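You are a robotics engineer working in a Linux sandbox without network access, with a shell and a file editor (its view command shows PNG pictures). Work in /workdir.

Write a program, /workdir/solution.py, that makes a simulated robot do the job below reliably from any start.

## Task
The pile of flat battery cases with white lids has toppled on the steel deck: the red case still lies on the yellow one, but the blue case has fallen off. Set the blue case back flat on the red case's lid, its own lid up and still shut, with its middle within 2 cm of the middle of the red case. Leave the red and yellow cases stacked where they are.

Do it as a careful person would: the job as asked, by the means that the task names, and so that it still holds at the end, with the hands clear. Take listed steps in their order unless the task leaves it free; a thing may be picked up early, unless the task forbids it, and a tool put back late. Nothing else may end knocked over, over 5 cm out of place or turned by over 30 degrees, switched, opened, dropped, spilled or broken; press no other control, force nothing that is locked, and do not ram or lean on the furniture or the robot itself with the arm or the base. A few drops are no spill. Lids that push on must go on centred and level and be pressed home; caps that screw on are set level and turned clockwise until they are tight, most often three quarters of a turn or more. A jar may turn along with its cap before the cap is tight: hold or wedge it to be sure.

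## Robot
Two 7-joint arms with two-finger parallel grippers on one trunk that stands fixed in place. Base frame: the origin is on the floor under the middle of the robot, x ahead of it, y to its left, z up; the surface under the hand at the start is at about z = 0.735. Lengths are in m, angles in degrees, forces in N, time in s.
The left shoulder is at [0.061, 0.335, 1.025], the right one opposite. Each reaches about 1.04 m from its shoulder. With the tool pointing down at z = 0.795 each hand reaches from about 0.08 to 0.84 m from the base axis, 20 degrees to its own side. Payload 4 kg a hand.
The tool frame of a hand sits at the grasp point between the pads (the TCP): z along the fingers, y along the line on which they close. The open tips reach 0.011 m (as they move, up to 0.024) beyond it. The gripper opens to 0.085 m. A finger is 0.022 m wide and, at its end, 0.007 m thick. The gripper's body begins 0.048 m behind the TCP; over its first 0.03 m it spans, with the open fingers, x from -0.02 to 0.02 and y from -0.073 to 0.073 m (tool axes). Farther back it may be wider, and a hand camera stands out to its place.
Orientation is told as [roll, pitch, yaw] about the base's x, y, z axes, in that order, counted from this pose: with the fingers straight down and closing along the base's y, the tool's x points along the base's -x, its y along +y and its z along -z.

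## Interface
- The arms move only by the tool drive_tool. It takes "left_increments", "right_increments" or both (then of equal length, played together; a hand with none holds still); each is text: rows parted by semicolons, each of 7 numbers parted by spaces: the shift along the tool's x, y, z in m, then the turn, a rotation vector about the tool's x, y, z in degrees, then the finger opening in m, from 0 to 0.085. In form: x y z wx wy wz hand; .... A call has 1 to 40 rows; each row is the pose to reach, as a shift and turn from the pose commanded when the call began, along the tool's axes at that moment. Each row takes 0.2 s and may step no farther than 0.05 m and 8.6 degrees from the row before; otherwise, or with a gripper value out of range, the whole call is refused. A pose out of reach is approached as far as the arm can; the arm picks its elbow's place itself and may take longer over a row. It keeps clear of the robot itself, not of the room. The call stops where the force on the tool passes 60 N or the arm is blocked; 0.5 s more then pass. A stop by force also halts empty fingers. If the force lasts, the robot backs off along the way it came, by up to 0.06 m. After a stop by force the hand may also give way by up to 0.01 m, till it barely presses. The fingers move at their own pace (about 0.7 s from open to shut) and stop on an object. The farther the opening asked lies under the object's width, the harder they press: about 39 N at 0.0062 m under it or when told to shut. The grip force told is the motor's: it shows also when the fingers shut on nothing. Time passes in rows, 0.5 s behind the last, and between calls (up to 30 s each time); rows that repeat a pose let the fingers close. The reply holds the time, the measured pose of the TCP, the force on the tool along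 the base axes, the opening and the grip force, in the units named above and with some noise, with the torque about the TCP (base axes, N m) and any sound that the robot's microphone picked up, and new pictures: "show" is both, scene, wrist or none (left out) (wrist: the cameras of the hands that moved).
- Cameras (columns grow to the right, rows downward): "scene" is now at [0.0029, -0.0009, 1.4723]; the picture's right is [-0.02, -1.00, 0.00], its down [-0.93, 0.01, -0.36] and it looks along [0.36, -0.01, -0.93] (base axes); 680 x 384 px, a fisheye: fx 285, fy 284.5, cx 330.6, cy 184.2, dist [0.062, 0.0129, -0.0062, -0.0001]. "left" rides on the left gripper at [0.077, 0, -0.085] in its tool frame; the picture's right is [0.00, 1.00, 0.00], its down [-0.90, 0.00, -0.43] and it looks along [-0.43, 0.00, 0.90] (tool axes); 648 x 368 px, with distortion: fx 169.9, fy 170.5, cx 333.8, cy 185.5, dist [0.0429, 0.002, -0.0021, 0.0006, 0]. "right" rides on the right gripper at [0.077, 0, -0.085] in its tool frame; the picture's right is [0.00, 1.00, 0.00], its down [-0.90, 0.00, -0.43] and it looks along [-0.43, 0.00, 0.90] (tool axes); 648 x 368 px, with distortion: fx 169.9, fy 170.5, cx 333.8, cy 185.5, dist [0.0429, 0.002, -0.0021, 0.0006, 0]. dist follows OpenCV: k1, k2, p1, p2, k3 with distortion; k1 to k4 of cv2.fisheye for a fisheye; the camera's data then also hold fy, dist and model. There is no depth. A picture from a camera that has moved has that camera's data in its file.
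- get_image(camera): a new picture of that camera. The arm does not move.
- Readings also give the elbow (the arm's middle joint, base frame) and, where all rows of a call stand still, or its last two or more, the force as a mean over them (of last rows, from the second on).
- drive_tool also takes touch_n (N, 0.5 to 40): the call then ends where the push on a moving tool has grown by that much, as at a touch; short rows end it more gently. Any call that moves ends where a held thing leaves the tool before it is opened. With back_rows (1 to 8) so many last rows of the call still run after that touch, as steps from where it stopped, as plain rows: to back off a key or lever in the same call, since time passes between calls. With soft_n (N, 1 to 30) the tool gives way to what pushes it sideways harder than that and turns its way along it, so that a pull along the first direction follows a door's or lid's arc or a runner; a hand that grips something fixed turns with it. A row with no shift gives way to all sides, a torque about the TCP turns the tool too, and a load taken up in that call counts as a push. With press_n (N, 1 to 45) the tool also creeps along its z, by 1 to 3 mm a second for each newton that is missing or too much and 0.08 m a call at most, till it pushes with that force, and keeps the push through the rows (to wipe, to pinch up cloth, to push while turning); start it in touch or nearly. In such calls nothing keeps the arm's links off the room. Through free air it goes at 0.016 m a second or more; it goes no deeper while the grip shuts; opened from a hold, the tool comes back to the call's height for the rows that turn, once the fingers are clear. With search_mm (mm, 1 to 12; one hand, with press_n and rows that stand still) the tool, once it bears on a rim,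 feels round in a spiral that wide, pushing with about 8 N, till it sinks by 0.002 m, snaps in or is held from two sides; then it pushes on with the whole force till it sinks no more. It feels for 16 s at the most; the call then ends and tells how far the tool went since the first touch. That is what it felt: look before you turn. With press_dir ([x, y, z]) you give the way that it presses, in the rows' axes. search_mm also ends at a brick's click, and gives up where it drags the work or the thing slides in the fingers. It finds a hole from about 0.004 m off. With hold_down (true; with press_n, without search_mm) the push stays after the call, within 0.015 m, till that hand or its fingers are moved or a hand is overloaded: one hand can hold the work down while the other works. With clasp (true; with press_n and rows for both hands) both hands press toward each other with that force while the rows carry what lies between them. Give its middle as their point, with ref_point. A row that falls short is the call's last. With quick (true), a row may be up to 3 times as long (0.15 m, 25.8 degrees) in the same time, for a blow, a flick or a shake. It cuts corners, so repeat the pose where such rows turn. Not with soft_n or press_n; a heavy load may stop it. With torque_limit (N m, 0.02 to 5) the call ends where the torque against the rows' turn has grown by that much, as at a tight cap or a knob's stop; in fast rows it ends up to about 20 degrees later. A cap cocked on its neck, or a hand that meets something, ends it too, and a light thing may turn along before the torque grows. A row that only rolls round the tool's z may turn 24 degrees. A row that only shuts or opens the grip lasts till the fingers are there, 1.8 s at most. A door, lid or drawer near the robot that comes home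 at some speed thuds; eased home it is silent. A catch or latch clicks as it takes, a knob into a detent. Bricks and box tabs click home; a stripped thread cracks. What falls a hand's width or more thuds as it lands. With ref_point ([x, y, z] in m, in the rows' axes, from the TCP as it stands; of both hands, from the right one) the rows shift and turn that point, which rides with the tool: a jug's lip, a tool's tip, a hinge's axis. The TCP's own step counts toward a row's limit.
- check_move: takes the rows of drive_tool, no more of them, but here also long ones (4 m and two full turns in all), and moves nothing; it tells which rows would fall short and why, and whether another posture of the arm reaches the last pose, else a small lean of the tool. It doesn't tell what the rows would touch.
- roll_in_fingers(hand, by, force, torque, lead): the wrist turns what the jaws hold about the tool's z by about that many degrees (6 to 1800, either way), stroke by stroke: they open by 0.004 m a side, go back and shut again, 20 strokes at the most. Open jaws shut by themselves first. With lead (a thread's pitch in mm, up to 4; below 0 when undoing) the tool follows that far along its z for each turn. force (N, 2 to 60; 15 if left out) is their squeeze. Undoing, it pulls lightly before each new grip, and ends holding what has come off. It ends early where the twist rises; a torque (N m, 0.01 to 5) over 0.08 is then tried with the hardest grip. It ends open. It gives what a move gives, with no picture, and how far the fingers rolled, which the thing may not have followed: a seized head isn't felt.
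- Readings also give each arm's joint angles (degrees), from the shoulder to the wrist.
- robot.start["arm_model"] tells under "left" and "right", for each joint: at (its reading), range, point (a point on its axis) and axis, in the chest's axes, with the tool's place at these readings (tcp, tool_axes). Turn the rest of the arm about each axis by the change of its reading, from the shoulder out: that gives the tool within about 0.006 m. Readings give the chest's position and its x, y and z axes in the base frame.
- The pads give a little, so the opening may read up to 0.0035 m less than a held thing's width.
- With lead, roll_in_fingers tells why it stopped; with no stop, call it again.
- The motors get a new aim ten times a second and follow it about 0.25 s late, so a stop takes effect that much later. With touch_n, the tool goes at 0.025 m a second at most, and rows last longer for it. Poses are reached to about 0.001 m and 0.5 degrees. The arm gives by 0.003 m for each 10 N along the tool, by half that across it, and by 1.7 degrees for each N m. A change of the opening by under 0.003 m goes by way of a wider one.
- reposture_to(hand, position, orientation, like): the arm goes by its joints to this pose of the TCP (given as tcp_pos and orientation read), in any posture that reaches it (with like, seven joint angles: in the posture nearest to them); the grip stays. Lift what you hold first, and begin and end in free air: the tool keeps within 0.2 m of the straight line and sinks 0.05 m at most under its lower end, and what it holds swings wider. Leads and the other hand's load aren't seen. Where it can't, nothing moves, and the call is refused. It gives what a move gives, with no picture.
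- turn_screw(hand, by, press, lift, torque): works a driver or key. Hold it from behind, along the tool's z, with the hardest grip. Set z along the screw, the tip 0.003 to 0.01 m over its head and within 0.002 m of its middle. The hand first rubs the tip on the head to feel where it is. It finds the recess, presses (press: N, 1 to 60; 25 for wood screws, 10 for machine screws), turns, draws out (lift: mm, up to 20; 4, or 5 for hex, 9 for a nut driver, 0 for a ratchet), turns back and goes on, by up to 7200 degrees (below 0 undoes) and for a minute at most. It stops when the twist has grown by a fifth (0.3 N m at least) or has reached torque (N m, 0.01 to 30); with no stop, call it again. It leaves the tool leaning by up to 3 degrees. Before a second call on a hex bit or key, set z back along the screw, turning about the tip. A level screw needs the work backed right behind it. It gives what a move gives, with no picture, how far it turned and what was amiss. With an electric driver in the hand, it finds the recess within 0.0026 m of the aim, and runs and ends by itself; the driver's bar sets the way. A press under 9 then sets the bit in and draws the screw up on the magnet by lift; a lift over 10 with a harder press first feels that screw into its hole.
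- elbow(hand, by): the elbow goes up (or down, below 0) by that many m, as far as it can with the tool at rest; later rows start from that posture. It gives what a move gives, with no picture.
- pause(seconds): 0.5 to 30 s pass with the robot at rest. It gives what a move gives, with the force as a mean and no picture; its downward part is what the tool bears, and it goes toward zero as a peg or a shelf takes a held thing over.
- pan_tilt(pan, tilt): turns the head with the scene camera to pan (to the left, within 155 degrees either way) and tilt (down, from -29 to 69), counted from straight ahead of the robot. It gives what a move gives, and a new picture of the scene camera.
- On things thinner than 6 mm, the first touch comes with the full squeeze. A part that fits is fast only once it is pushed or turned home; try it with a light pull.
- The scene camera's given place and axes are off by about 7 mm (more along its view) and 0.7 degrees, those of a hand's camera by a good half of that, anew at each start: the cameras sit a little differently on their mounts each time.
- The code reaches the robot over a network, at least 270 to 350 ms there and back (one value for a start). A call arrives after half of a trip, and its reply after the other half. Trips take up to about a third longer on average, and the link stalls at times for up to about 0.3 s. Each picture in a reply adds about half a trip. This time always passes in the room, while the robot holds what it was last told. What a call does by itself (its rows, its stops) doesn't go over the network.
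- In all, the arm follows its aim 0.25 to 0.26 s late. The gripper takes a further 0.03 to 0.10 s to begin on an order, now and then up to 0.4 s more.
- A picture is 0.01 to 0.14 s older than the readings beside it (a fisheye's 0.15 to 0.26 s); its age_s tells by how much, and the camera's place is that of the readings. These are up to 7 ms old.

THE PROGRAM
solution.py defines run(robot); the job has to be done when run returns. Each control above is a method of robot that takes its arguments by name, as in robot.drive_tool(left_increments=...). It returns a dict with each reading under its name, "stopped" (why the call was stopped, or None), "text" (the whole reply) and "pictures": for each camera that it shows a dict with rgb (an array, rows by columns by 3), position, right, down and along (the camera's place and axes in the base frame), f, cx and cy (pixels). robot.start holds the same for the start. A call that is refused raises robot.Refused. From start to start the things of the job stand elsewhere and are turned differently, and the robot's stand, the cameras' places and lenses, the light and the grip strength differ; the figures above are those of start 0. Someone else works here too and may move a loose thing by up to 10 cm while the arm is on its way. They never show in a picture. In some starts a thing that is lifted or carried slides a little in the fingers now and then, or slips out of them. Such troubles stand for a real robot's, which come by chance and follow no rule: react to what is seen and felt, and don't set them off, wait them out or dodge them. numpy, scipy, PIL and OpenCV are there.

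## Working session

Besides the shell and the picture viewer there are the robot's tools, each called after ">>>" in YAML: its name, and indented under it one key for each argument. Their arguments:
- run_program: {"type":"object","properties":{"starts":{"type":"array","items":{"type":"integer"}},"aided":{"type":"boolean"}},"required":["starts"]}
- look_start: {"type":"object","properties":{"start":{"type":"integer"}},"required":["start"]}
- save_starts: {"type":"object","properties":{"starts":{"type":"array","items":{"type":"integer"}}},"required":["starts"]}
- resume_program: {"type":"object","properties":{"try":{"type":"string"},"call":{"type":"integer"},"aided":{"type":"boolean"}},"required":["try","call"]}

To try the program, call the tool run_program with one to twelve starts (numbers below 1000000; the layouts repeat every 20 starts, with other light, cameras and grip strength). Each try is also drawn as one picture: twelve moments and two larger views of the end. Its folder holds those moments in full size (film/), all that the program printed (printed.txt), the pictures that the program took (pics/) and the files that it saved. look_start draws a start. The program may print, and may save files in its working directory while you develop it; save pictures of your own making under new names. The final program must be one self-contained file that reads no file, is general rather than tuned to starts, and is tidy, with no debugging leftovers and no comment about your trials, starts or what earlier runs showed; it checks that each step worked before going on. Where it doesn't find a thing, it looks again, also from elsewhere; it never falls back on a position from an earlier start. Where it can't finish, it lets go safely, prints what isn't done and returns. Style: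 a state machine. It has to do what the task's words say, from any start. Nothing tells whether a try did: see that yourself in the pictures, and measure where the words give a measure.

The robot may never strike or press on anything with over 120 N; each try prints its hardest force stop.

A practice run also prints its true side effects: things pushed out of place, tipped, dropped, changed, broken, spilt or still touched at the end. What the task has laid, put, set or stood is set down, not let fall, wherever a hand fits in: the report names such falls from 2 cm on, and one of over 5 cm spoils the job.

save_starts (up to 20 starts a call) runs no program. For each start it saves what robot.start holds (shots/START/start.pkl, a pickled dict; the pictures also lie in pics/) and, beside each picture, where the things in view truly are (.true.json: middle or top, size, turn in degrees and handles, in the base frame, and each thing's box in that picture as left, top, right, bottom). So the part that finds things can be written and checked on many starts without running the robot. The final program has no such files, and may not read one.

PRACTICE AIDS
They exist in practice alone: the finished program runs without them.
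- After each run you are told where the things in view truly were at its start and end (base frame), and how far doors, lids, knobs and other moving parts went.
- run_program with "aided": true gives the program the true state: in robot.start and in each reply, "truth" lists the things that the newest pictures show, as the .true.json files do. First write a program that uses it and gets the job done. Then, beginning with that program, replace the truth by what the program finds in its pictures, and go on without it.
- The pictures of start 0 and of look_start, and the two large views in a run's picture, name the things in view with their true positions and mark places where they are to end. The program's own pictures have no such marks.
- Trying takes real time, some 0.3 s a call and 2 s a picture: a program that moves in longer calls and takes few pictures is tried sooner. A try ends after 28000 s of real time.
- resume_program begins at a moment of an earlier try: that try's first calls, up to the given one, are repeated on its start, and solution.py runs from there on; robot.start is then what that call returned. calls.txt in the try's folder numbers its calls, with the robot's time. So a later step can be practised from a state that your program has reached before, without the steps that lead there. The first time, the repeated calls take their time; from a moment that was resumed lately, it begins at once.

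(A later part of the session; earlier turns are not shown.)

>>> run_program:
  starts: [500,601,703,805,908,1009,1110,1214,1315,1416,1518,1619]

```text
start 500: the program ran to its end; ended at 66 s after 23 calls; force stops 0; side effects: none; picture: runs/015_start500/film.png
truly, at the start (base frame, m): battery case middle [0.47, -0.223, 0.748], turned 130.0 degrees; battery case middle [0.465, -0.003, 0.778], turned 90.0 degrees; tape measure middle [0.465, -0.403, 0.768], turned 90.0 degrees; case lid middle [0.47, -0.003, 0.79], turned 90.0 degrees; case lid middle [0.474, -0.22, 0.76], turned 130.0 degrees; case lid middle [0.47, -0.003, 0.76], turned 90.0 degrees; battery case middle [0.465, -0.003, 0.748], turned 90.0 degrees; block battery middle [0.797, -0.333, 0.744], turned 90.0 degrees; block battery middle [0.798, -0.361, 0.744], turned 90.0 degrees; block battery middle [0.798, -0.389, 0.744], turned 90.0 degrees; block battery middle [0.797, -0.417, 0.744], turned 90.0 degrees; block battery middle [0.82, -0.263, 0.744], turned 84.0 degrees; block battery middle [0.821, 0.048, 0.744], turned 93.0 degrees; block battery middle [0.822, 0.02, 0.744], turned 93.0 degrees; block battery middle [0.823, -0.236, 0.744], turned 85.0 degrees; block battery middle [0.822, -0.008, 0.744], turned 93.0 degrees
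truly, at the end (base frame, m): battery case middle [0.465, -0.002, 0.808], turned 90.0 degrees; battery case middle [0.465, -0.003, 0.778], turned 90.0 degrees; case lid middle [0.47, -0.002, 0.82], turned 90.0 degrees; case lid middle [0.47, -0.003, 0.79], turned 90.0 degrees; case lid middle [0.47, -0.003, 0.76], turned 90.0 degrees; battery case middle [0.465, -0.003, 0.748], turned 90.0 degrees; tape measure middle [0.465, -0.403, 0.768], turned 90.0 degrees; block battery middle [0.824, -0.035, 0.744], turned 94.0 degrees; block battery middle [0.822, -0.008, 0.744], turned 93.0 degrees; block battery middle [0.822, 0.02, 0.744], turned 93.0 degrees; block battery middle [0.829, -0.18, 0.744], turned 84.0 degrees; block battery middle [0.825, -0.208, 0.744], turned 84.0 degrees; block battery middle [0.821, 0.048, 0.744], turned 93.0 degrees; block battery middle [0.823, -0.236, 0.744], turned 85.0 degrees; block battery middle [0.815, 0.467, 0.744], turned 125.0 degrees; block battery middle [0.845, 0.281, 0.744], turned 35.0 degrees
Done: the blue case lies shut on the red one, 2 mm off its middle.

start 601: the program ran to its end; ended at 66 s after 24 calls; force stops 0; side effects: none; picture: runs/015_start601/film.png
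truly, at the start (base frame, m): battery case middle [0.394, -0.18, 0.748], turned 130.0 degrees; battery case middle [0.389, 0.04, 0.778], turned 90.0 degrees; case lid middle [0.394, 0.04, 0.79], turned 90.0 degrees; tape measure middle [0.389, -0.36, 0.768], turned 90.0 degrees; case lid middle [0.394, 0.04, 0.76], turned 90.0 degrees; case lid middle [0.398, -0.177, 0.76], turned 130.0 degrees; battery case middle [0.389, 0.04, 0.748], turned 90.0 degrees; block battery middle [0.847, -0.433, 0.744], turned 90.0 degrees; block battery middle [0.87, -0.364, 0.744], turned 84.0 degrees; block battery middle [0.873, -0.336, 0.744], turned 85.0 degrees; block battery middle [0.875, -0.308, 0.744], turned 84.0 degrees; block battery middle [0.879, -0.28, 0.744], turned 84.0 degrees; block battery middle [0.848, -0.461, 0.744], turned 90.0 degrees; block battery middle [0.848, -0.489, 0.744], turned 90.0 degrees; block battery middle [0.847, -0.517, 0.744], turned 90.0 degrees; block battery middle [0.874, -0.136, 0.744], turned 94.0 degrees
truly, at the end (base frame, m): battery case middle [0.389, 0.041, 0.808], turned 90.0 degrees; battery case middle [0.389, 0.04, 0.778], turned 90.0 degrees; case lid middle [0.394, 0.041, 0.82], turned 90.0 degrees; case lid middle [0.394, 0.04, 0.79], turned 90.0 degrees; case lid middle [0.394, 0.04, 0.76], turned 90.0 degrees; battery case middle [0.389, 0.04, 0.748], turned 90.0 degrees; tape measure middle [0.389, -0.36, 0.768], turned 90.0 degrees; camera light switch middle [0.426, 0.716, 1.02], turned to 25.0 degrees (shut -25.0, open 25.0)
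truly, parts that move: camera light switch turns from -25 (shut) to 25 (open) degrees: 25 at the start, 25 to 25 on the way, 25 at the end
Done: the blue case lies shut on the red one, 2 mm off its middle.

start 703: the program ran to its end; ended at 63 s after 24 calls; force stops 0; side effects: none; picture: runs/015_start703/film.png
truly, at the start (base frame, m): battery case middle [0.547, -0.18, 0.748], turned 130.0 degrees; battery case middle [0.542, 0.04, 0.778], turned 90.0 degrees; case lid middle [0.547, 0.04, 0.79], turned 90.0 degrees; case lid middle [0.547, 0.04, 0.76], turned 90.0 degrees; tape measure middle [0.542, -0.36, 0.768], turned 90.0 degrees; battery case middle [0.542, 0.04, 0.748], turned 90.0 degrees; case lid middle [0.551, -0.177, 0.76], turned 130.0 degrees; block battery middle [0.825, -0.308, 0.744], turned 84.0 degrees; block battery middle [0.823, -0.336, 0.744], turned 85.0 degrees; block battery middle [0.829, -0.28, 0.744], turned 84.0 degrees; block battery middle [0.82, -0.364, 0.744], turned 84.0 degrees; block battery middle [0.797, -0.433, 0.744], turned 90.0 degrees; block battery middle [0.827, 0.09, 0.744], turned 114.0 degrees; block battery middle [0.839, 0.065, 0.744], turned 115.0 degrees; block battery middle [0.798, -0.461, 0.744], turned 90.0 degrees; block battery middle [0.824, -0.136, 0.744], turned 94.0 degrees
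truly, at the end (base frame, m): battery case middle [0.541, 0.041, 0.808], turned 90.0 degrees; battery case middle [0.542, 0.04, 0.778], turned 90.0 degrees; case lid middle [0.545, 0.041, 0.82], turned 90.0 degrees; case lid middle [0.547, 0.04, 0.79], turned 90.0 degrees; case lid middle [0.547, 0.04, 0.76], turned 90.0 degrees; battery case middle [0.542, 0.04, 0.748], turned 90.0 degrees; block battery middle [0.821, -0.052, 0.744], turned 93.0 degrees; block battery middle [0.822, -0.08, 0.744], turned 93.0 degrees; block battery middle [0.822, -0.108, 0.744], turned 93.0 degrees; block battery middle [0.824, -0.136, 0.744], turned 94.0 degrees; tape measure middle [0.542, -0.36, 0.768], turned 90.0 degrees; block battery middle [0.827, 0.09, 0.744], turned 114.0 degrees; block battery middle [0.839, 0.065, 0.744], turned 115.0 degrees; block battery middle [0.849, 0.038, 0.744], turned 113.0 degrees; block battery middle [0.862, 0.014, 0.744], turned 114.0 degrees; camera light switch middle [0.376, 0.716, 1.02], turned to 25.0 degrees (shut -25.0, open 25.0)
truly, parts that move: camera light switch turns from -25 (shut) to 25 (open) degrees: 25 at the start, 25 to 25 on the way, 25 at the end
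Done: the blue case lies shut on the red one, 2 mm off its middle.

start 805: the program ran to its end; ended at 59 s after 23 calls; force stops 0; side effects: none; picture: runs/015_start805/film.png
truly, at the start (base frame, m): battery case middle [0.52, -0.032, 0.748], turned 130.0 degrees; battery case middle [0.515, 0.188, 0.778], turned 90.0 degrees; case lid middle [0.52, 0.188, 0.79], turned 90.0 degrees; case lid middle [0.52, 0.188, 0.76], turned 90.0 degrees; battery case middle [0.515, 0.188, 0.748], turned 90.0 degrees; tape measure middle [0.515, -0.212, 0.768], turned 90.0 degrees; case lid middle [0.524, -0.029, 0.76], turned 130.0 degrees
truly, at the end (base frame, m): battery case middle [0.516, 0.184, 0.808], turned 90.0 degrees; battery case middle [0.515, 0.188, 0.778], turned 90.0 degrees; case lid middle [0.521, 0.184, 0.82], turned 90.0 degrees; case lid middle [0.52, 0.188, 0.79], turned 90.0 degrees; case lid middle [0.52, 0.188, 0.76], turned 90.0 degrees; battery case middle [0.515, 0.188, 0.748], turned 90.0 degrees; tape measure middle [0.515, -0.212, 0.768], turned 90.0 degrees; block battery middle [0.877, 0.14, 0.744], turned 114.0 degrees; block battery middle [0.871, -0.002, 0.744], turned 93.0 degrees; block battery middle [0.889, 0.115, 0.744], turned 115.0 degrees; block battery middle [0.872, -0.03, 0.744], turned 93.0 degrees; block battery middle [0.899, 0.088, 0.744], turned 113.0 degrees; block battery middle [0.872, -0.058, 0.744], turned 93.0 degrees; block battery middle [0.912, 0.064, 0.744], turned 114.0 degrees; block battery middle [0.895, 0.231, 0.744], turned 35.0 degrees; block battery middle [0.874, -0.086, 0.744], turned 94.0 degrees
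Done: the blue case lies shut on the red one, 3 mm off its middle.

start 908: the program ran to its end; ended at 60 s after 23 calls; force stops 0; side effects: none; picture: runs/015_start908/film.png
truly, at the start (base frame, m): battery case middle [0.47, 0.102, 0.748], turned 130.0 degrees; battery case middle [0.465, 0.322, 0.778], turned 90.0 degrees; tape measure middle [0.465, -0.078, 0.768], turned 90.0 degrees; case lid middle [0.47, 0.322, 0.79], turned 90.0 degrees; case lid middle [0.474, 0.105, 0.76], turned 130.0 degrees; case lid middle [0.47, 0.322, 0.76], turned 90.0 degrees; battery case middle [0.465, 0.322, 0.748], turned 90.0 degrees
truly, at the end (base frame, m): battery case middle [0.466, 0.323, 0.808], turned 90.0 degrees; battery case middle [0.465, 0.322, 0.778], turned 90.0 degrees; case lid middle [0.471, 0.323, 0.82], turned 90.0 degrees; case lid middle [0.47, 0.322, 0.79], turned 90.0 degrees; case lid middle [0.47, 0.322, 0.76], turned 90.0 degrees; battery case middle [0.465, 0.322, 0.748], turned 90.0 degrees; tape measure middle [0.465, -0.078, 0.768], turned 90.0 degrees; block battery middle [0.827, 0.19, 0.744], turned 114.0 degrees; block battery middle [0.839, 0.165, 0.744], turned 115.0 degrees; block battery middle [0.845, 0.281, 0.744], turned 35.0 degrees; block battery middle [0.849, 0.139, 0.744], turned 113.0 degrees; block battery middle [0.821, 0.048, 0.744], turned 93.0 degrees; block battery middle [0.85, 0.354, 0.744], turned 72.0 degrees; block battery middle [0.862, 0.114, 0.744], turned 114.0 degrees; block battery middle [0.822, 0.02, 0.744], turned 93.0 degrees
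Done: the blue case lies shut on the red one, 2 mm off its middle.

start 1009: the program ran to its end; ended at 60 s after 22 calls; force stops 0; side effects: none; picture: runs/015_start1009/film.png
truly, at the start (base frame, m): battery case middle [0.349, -0.13, 0.748], turned 130.0 degrees; battery case middle [0.344, 0.09, 0.778], turned 90.0 degrees; tape measure middle [0.344, -0.31, 0.768], turned 90.0 degrees; case lid middle [0.349, 0.09, 0.79], turned 90.0 degrees; block battery middle [0.827, 0.14, 0.744], turned 114.0 degrees; block battery middle [0.845, 0.231, 0.744], turned 35.0 degrees; case lid middle [0.349, 0.09, 0.76], turned 90.0 degrees; block battery middle [0.839, 0.115, 0.744], turned 115.0 degrees; block battery middle [0.85, 0.304, 0.744], turned 72.0 degrees; battery case middle [0.344, 0.09, 0.748], turned 90.0 degrees; case lid middle [0.353, -0.127, 0.76], turned 130.0 degrees; block battery middle [0.849, 0.089, 0.744], turned 113.0 degrees; block battery middle [0.797, -0.383, 0.744], turned 90.0 degrees; block battery middle [0.815, 0.417, 0.744], turned 125.0 degrees; block battery middle [0.858, 0.354, 0.744], turned 80.0 degrees; block battery middle [0.798, -0.411, 0.744], turned 90.0 degrees
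truly, at the end (base frame, m): battery case middle [0.344, 0.09, 0.808], turned 90.0 degrees; battery case middle [0.344, 0.09, 0.778], turned 90.0 degrees; case lid middle [0.349, 0.09, 0.82], turned 90.0 degrees; case lid middle [0.349, 0.09, 0.79], turned 90.0 degrees; case lid middle [0.349, 0.09, 0.76], turned 90.0 degrees; battery case middle [0.344, 0.09, 0.748], turned 90.0 degrees; tape measure middle [0.344, -0.31, 0.768], turned 90.0 degrees; camera light switch middle [0.376, 0.766, 1.02], turned to 25.0 degrees (shut -25.0, open 25.0); block battery middle [0.815, 0.417, 0.744], turned 125.0 degrees; block battery middle [0.832, 0.457, 0.744], turned 40.0 degrees; block battery middle [0.815, 0.579, 0.744], turned 152.0 degrees; block battery middle [0.858, 0.354, 0.744], turned 80.0 degrees; block battery middle [0.84, 0.531, 0.744], turned 55.0 degrees; block battery middle [0.85, 0.304, 0.744], turned 72.0 degrees
truly, parts that move: camera light switch turns from -25 (shut) to 25 (open) degrees: 25 at the start, 25 to 25 on the way, 25 at the end
Done: the blue case lies shut on the red one, 1 mm off its middle.

start 1110: the program ran to its end; ended at 65 s after 23 calls; force stops 0; side effects: none; picture: runs/015_start1110/film.png
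truly, at the start (base frame, m): battery case middle [0.47, -0.293, 0.748], turned 130.0 degrees; battery case middle [0.465, -0.073, 0.778], turned 90.0 degrees; case lid middle [0.47, -0.073, 0.79], turned 90.0 degrees; tape measure middle [0.465, -0.473, 0.768], turned 90.0 degrees; case lid middle [0.47, -0.073, 0.76], turned 90.0 degrees; battery case middle [0.465, -0.073, 0.748], turned 90.0 degrees; case lid middle [0.474, -0.29, 0.76], turned 130.0 degrees; block battery middle [0.797, -0.517, 0.744], turned 90.0 degrees; block battery middle [0.798, -0.489, 0.744], turned 90.0 degrees; block battery middle [0.798, -0.461, 0.744], turned 90.0 degrees; block battery middle [0.798, -0.433, 0.744], turned 90.0 degrees
truly, at the end (base frame, m): battery case middle [0.465, -0.073, 0.808], turned 90.0 degrees; battery case middle [0.465, -0.073, 0.778], turned 90.0 degrees; case lid middle [0.469, -0.073, 0.82], turned 90.0 degrees; case lid middle [0.47, -0.073, 0.79], turned 90.0 degrees; case lid middle [0.47, -0.073, 0.76], turned 90.0 degrees; battery case middle [0.465, -0.073, 0.748], turned 90.0 degrees; tape measure middle [0.465, -0.473, 0.768], turned 90.0 degrees; block battery middle [0.824, -0.135, 0.744], turned 94.0 degrees; block battery middle [0.822, -0.108, 0.744], turned 93.0 degrees; block battery middle [0.822, -0.08, 0.744], turned 93.0 degrees; block battery middle [0.821, -0.052, 0.744], turned 93.0 degrees; block battery middle [0.829, -0.28, 0.744], turned 84.0 degrees; block battery middle [0.825, -0.308, 0.744], turned 84.0 degrees; block battery middle [0.823, -0.336, 0.744], turned 85.0 degrees; block battery middle [0.82, -0.363, 0.744], turned 84.0 degrees
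Done: the blue case lies shut on the red one, 1 mm off its middle.

start 1214: the program ran to its end; ended at 67 s after 23 calls; force stops 0; side effects: none; picture: runs/015_start1214/film.png
truly, at the start (base frame, m): battery case middle [0.47, -0.322, 0.748], turned 130.0 degrees; battery case middle [0.465, -0.102, 0.778], turned 90.0 degrees; case lid middle [0.47, -0.102, 0.79], turned 90.0 degrees; tape measure middle [0.465, -0.502, 0.768], turned 90.0 degrees; case lid middle [0.47, -0.102, 0.76], turned 90.0 degrees; battery case middle [0.465, -0.102, 0.748], turned 90.0 degrees; case lid middle [0.474, -0.319, 0.76], turned 130.0 degrees
truly, at the end (base frame, m): battery case middle [0.466, -0.102, 0.808], turned 90.0 degrees; battery case middle [0.465, -0.102, 0.778], turned 90.0 degrees; case lid middle [0.47, -0.102, 0.82], turned 90.0 degrees; case lid middle [0.47, -0.102, 0.79], turned 90.0 degrees; case lid middle [0.47, -0.102, 0.76], turned 90.0 degrees; battery case middle [0.465, -0.102, 0.748], turned 90.0 degrees; tape measure middle [0.465, -0.502, 0.768], turned 90.0 degrees; block battery middle [0.829, -0.23, 0.744], turned 84.0 degrees; block battery middle [0.825, -0.258, 0.744], turned 84.0 degrees; block battery middle [0.823, -0.286, 0.744], turned 85.0 degrees; block battery middle [0.824, -0.086, 0.744], turned 94.0 degrees; block battery middle [0.82, -0.314, 0.744], turned 84.0 degrees; block battery middle [0.822, -0.058, 0.744], turned 93.0 degrees; block battery middle [0.797, -0.383, 0.744], turned 90.0 degrees; block battery middle [0.822, -0.03, 0.744], turned 93.0 degrees; block battery middle [0.798, -0.411, 0.744], turned 90.0 degrees
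Done: the blue case lies shut on the red one, 2 mm off its middle.

start 1315: the program ran to its end; ended at 69 s after 25 calls; force stops 0; side effects: none; picture: runs/015_start1315/film.png
truly, at the start (base frame, m): battery case middle [0.342, -0.13, 0.748], turned 130.0 degrees; battery case middle [0.337, 0.09, 0.778], turned 90.0 degrees; case lid middle [0.342, 0.09, 0.79], turned 90.0 degrees; tape measure middle [0.337, -0.31, 0.768], turned 90.0 degrees; case lid middle [0.342, 0.09, 0.76], turned 90.0 degrees; battery case middle [0.337, 0.09, 0.748], turned 90.0 degrees; case lid middle [0.346, -0.127, 0.76], turned 130.0 degrees; block battery middle [0.827, 0.14, 0.744], turned 114.0 degrees; block battery middle [0.797, -0.383, 0.744], turned 90.0 degrees; block battery middle [0.798, -0.411, 0.744], turned 90.0 degrees; block battery middle [0.839, 0.115, 0.744], turned 115.0 degrees; block battery middle [0.82, -0.314, 0.744], turned 84.0 degrees; block battery middle [0.823, -0.286, 0.744], turned 85.0 degrees; block battery middle [0.845, 0.231, 0.744], turned 35.0 degrees; block battery middle [0.825, -0.258, 0.744], turned 84.0 degrees; block battery middle [0.798, -0.439, 0.744], turned 90.0 degrees
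truly, at the end (base frame, m): battery case middle [0.335, 0.09, 0.808], turned 90.0 degrees; battery case middle [0.337, 0.09, 0.778], turned 90.0 degrees; case lid middle [0.34, 0.09, 0.82], turned 90.0 degrees; case lid middle [0.342, 0.09, 0.79], turned 90.0 degrees; case lid middle [0.342, 0.09, 0.76], turned 90.0 degrees; battery case middle [0.337, 0.09, 0.748], turned 90.0 degrees; tape measure middle [0.337, -0.31, 0.768], turned 90.0 degrees
Done: the blue case lies shut on the red one, 3 mm off its middle.

start 1416: the program ran to its end; ended at 58 s after 22 calls; force stops 0; side effects: none; picture: runs/015_start1416/film.png
truly, at the start (base frame, m): battery case middle [0.47, -0.08, 0.748], turned 130.0 degrees; battery case middle [0.465, 0.14, 0.778], turned 90.0 degrees; case lid middle [0.47, 0.14, 0.79], turned 90.0 degrees; case lid middle [0.474, -0.077, 0.76], turned 130.0 degrees; tape measure middle [0.465, -0.26, 0.768], turned 90.0 degrees; case lid middle [0.47, 0.14, 0.76], turned 90.0 degrees; battery case middle [0.465, 0.14, 0.748], turned 90.0 degrees; block battery middle [0.824, -0.135, 0.744], turned 94.0 degrees; block battery middle [0.822, -0.108, 0.744], turned 93.0 degrees; block battery middle [0.822, -0.08, 0.744], turned 93.0 degrees; block battery middle [0.821, -0.052, 0.744], turned 93.0 degrees; block battery middle [0.829, -0.28, 0.744], turned 84.0 degrees; block battery middle [0.825, -0.308, 0.744], turned 84.0 degrees; block battery middle [0.823, -0.336, 0.744], turned 85.0 degrees; block battery middle [0.827, 0.09, 0.744], turned 114.0 degrees; block battery middle [0.845, 0.181, 0.744], turned 35.0 degrees
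truly, at the end (base frame, m): battery case middle [0.463, 0.141, 0.808], turned 90.0 degrees; battery case middle [0.465, 0.14, 0.778], turned 90.0 degrees; case lid middle [0.468, 0.141, 0.82], turned 90.0 degrees; case lid middle [0.47, 0.14, 0.79], turned 90.0 degrees; case lid middle [0.47, 0.14, 0.76], turned 90.0 degrees; battery case middle [0.465, 0.14, 0.748], turned 90.0 degrees; tape measure middle [0.465, -0.26, 0.768], turned 90.0 degrees; block battery middle [0.798, -0.433, 0.744], turned 90.0 degrees; block battery middle [0.798, -0.461, 0.744], turned 90.0 degrees; block battery middle [0.798, -0.489, 0.744], turned 90.0 degrees; block battery middle [0.827, 0.09, 0.744], turned 114.0 degrees; block battery middle [0.797, -0.517, 0.744], turned 90.0 degrees; block battery middle [0.82, -0.363, 0.744], turned 84.0 degrees; block battery middle [0.821, -0.052, 0.744], turned 93.0 degrees; block battery middle [0.823, -0.336, 0.744], turned 85.0 degrees; block battery middle [0.839, 0.065, 0.744], turned 115.0 degrees
Done: the blue case lies shut on the red one, 3 mm off its middle.

start 1518: the program ran to its end; ended at 59 s after 23 calls; force stops 0; side effects: none; picture: runs/015_start1518/film.png
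truly, at the start (base frame, m): battery case middle [0.47, -0.054, 0.748], turned 130.0 degrees; battery case middle [0.465, 0.166, 0.778], turned 90.0 degrees; tape measure middle [0.465, -0.234, 0.768], turned 90.0 degrees; case lid middle [0.474, -0.051, 0.76], turned 130.0 degrees; case lid middle [0.47, 0.166, 0.79], turned 90.0 degrees; case lid middle [0.47, 0.166, 0.76], turned 90.0 degrees; battery case middle [0.465, 0.166, 0.748], turned 90.0 degrees; block battery middle [0.824, -0.135, 0.744], turned 94.0 degrees; block battery middle [0.822, -0.108, 0.744], turned 93.0 degrees; block battery middle [0.822, -0.08, 0.744], turned 93.0 degrees; block battery middle [0.821, -0.052, 0.744], turned 93.0 degrees; block battery middle [0.829, -0.28, 0.744], turned 84.0 degrees; block battery middle [0.825, -0.308, 0.744], turned 84.0 degrees; block battery middle [0.823, -0.336, 0.744], turned 85.0 degrees; block battery middle [0.82, -0.363, 0.744], turned 84.0 degrees
truly, at the end (base frame, m): battery case middle [0.465, 0.168, 0.808], turned 90.0 degrees; battery case middle [0.465, 0.166, 0.778], turned 90.0 degrees; case lid middle [0.47, 0.168, 0.82], turned 90.0 degrees; case lid middle [0.47, 0.166, 0.79], turned 90.0 degrees; case lid middle [0.47, 0.166, 0.76], turned 90.0 degrees; battery case middle [0.465, 0.166, 0.748], turned 90.0 degrees; tape measure middle [0.465, -0.234, 0.768], turned 90.0 degrees; block battery middle [0.798, -0.433, 0.744], turned 90.0 degrees; block battery middle [0.798, -0.461, 0.744], turned 90.0 degrees; block battery middle [0.827, 0.09, 0.744], turned 114.0 degrees; block battery middle [0.798, -0.489, 0.744], turned 90.0 degrees; block battery middle [0.82, -0.363, 0.744], turned 84.0 degrees; block battery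 middle [0.823, -0.336, 0.744], turned 85.0 degrees; block battery middle [0.839, 0.065, 0.744], turned 115.0 degrees; block battery middle [0.797, -0.517, 0.744], turned 90.0 degrees; block battery middle [0.825, -0.308, 0.744], turned 84.0 degrees
Done: the blue case lies shut on the red one, 2 mm off its middle.

start 1619: the program ran to its end; ended at 62 s after 22 calls; force stops 0; side effects: none; picture: runs/015_start1619/film.png
truly, at the start (base frame, m): battery case middle [0.642, -0.18, 0.748], turned 130.0 degrees; battery case middle [0.637, 0.04, 0.778], turned 90.0 degrees; tape measure middle [0.637, -0.36, 0.768], turned 90.0 degrees; case lid middle [0.646, -0.177, 0.76], turned 130.0 degrees; case lid middle [0.642, 0.04, 0.79], turned 90.0 degrees; case lid middle [0.642, 0.04, 0.76], turned 90.0 degrees; battery case middle [0.637, 0.04, 0.748], turned 90.0 degrees; block battery middle [0.875, -0.308, 0.744], turned 84.0 degrees; block battery middle [0.873, -0.336, 0.744], turned 85.0 degrees; block battery middle [0.87, -0.364, 0.744], turned 84.0 degrees; block battery middle [0.879, -0.28, 0.744], turned 84.0 degrees; block battery middle [0.847, -0.433, 0.744], turned 90.0 degrees; block battery middle [0.848, -0.461, 0.744], turned 90.0 degrees; block battery middle [0.874, -0.136, 0.744], turned 94.0 degrees; block battery middle [0.848, -0.489, 0.744], turned 90.0 degrees; block battery middle [0.872, -0.108, 0.744], turned 93.0 degrees
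truly, at the end (base frame, m): battery case middle [0.637, 0.043, 0.808], turned 90.0 degrees; battery case middle [0.637, 0.04, 0.778], turned 90.0 degrees; case lid middle [0.642, 0.043, 0.82], turned 90.0 degrees; case lid middle [0.642, 0.04, 0.79], turned 90.0 degrees; case lid middle [0.642, 0.04, 0.76], turned 90.0 degrees; battery case middle [0.637, 0.04, 0.748], turned 90.0 degrees; block battery middle [0.877, 0.09, 0.744], turned 114.0 degrees; block battery middle [0.889, 0.065, 0.744], turned 115.0 degrees; block battery middle [0.895, 0.181, 0.744], turned 35.0 degrees; block battery middle [0.899, 0.038, 0.744], turned 113.0 degrees; block battery middle [0.871, -0.052, 0.744], turned 93.0 degrees; block battery middle [0.912, 0.014, 0.744], turned 114.0 degrees; block battery middle [0.872, -0.08, 0.744], turned 93.0 degrees; block battery middle [0.9, 0.254, 0.744], turned 72.0 degrees; block battery middle [0.872, -0.108, 0.744], turned 93.0 degrees; block battery middle [0.908, 0.303, 0.744], turned 80.0 degrees
Done: the blue case lies shut on the red one, 3 mm off its middle.
```

View /workdir/runs/015_start805/film.png

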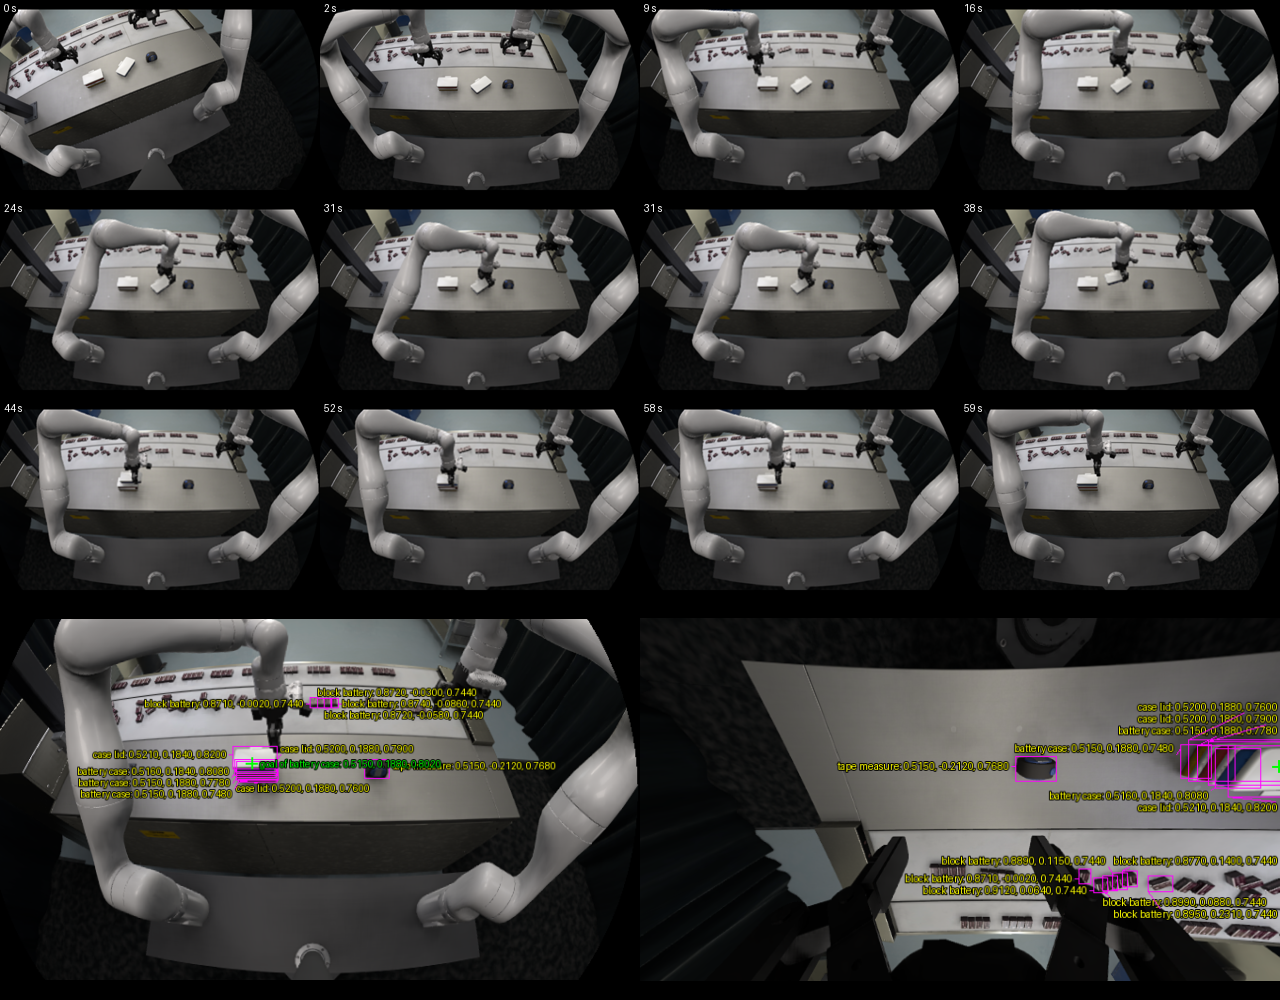

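```bash
cd /workdir && cmp solution.py runs/015_start805/solution.py && cmp solution.py main.py && echo same; cat runs/015_*/printed.txt | sort | uniq -c
```

```text
same
      2 Done: the blue case lies shut on the red one, 1 mm off its middle.
      6 Done: the blue case lies shut on the red one, 2 mm off its middle.
      4 Done: the blue case lies shut on the red one, 3 mm off its middle.
```

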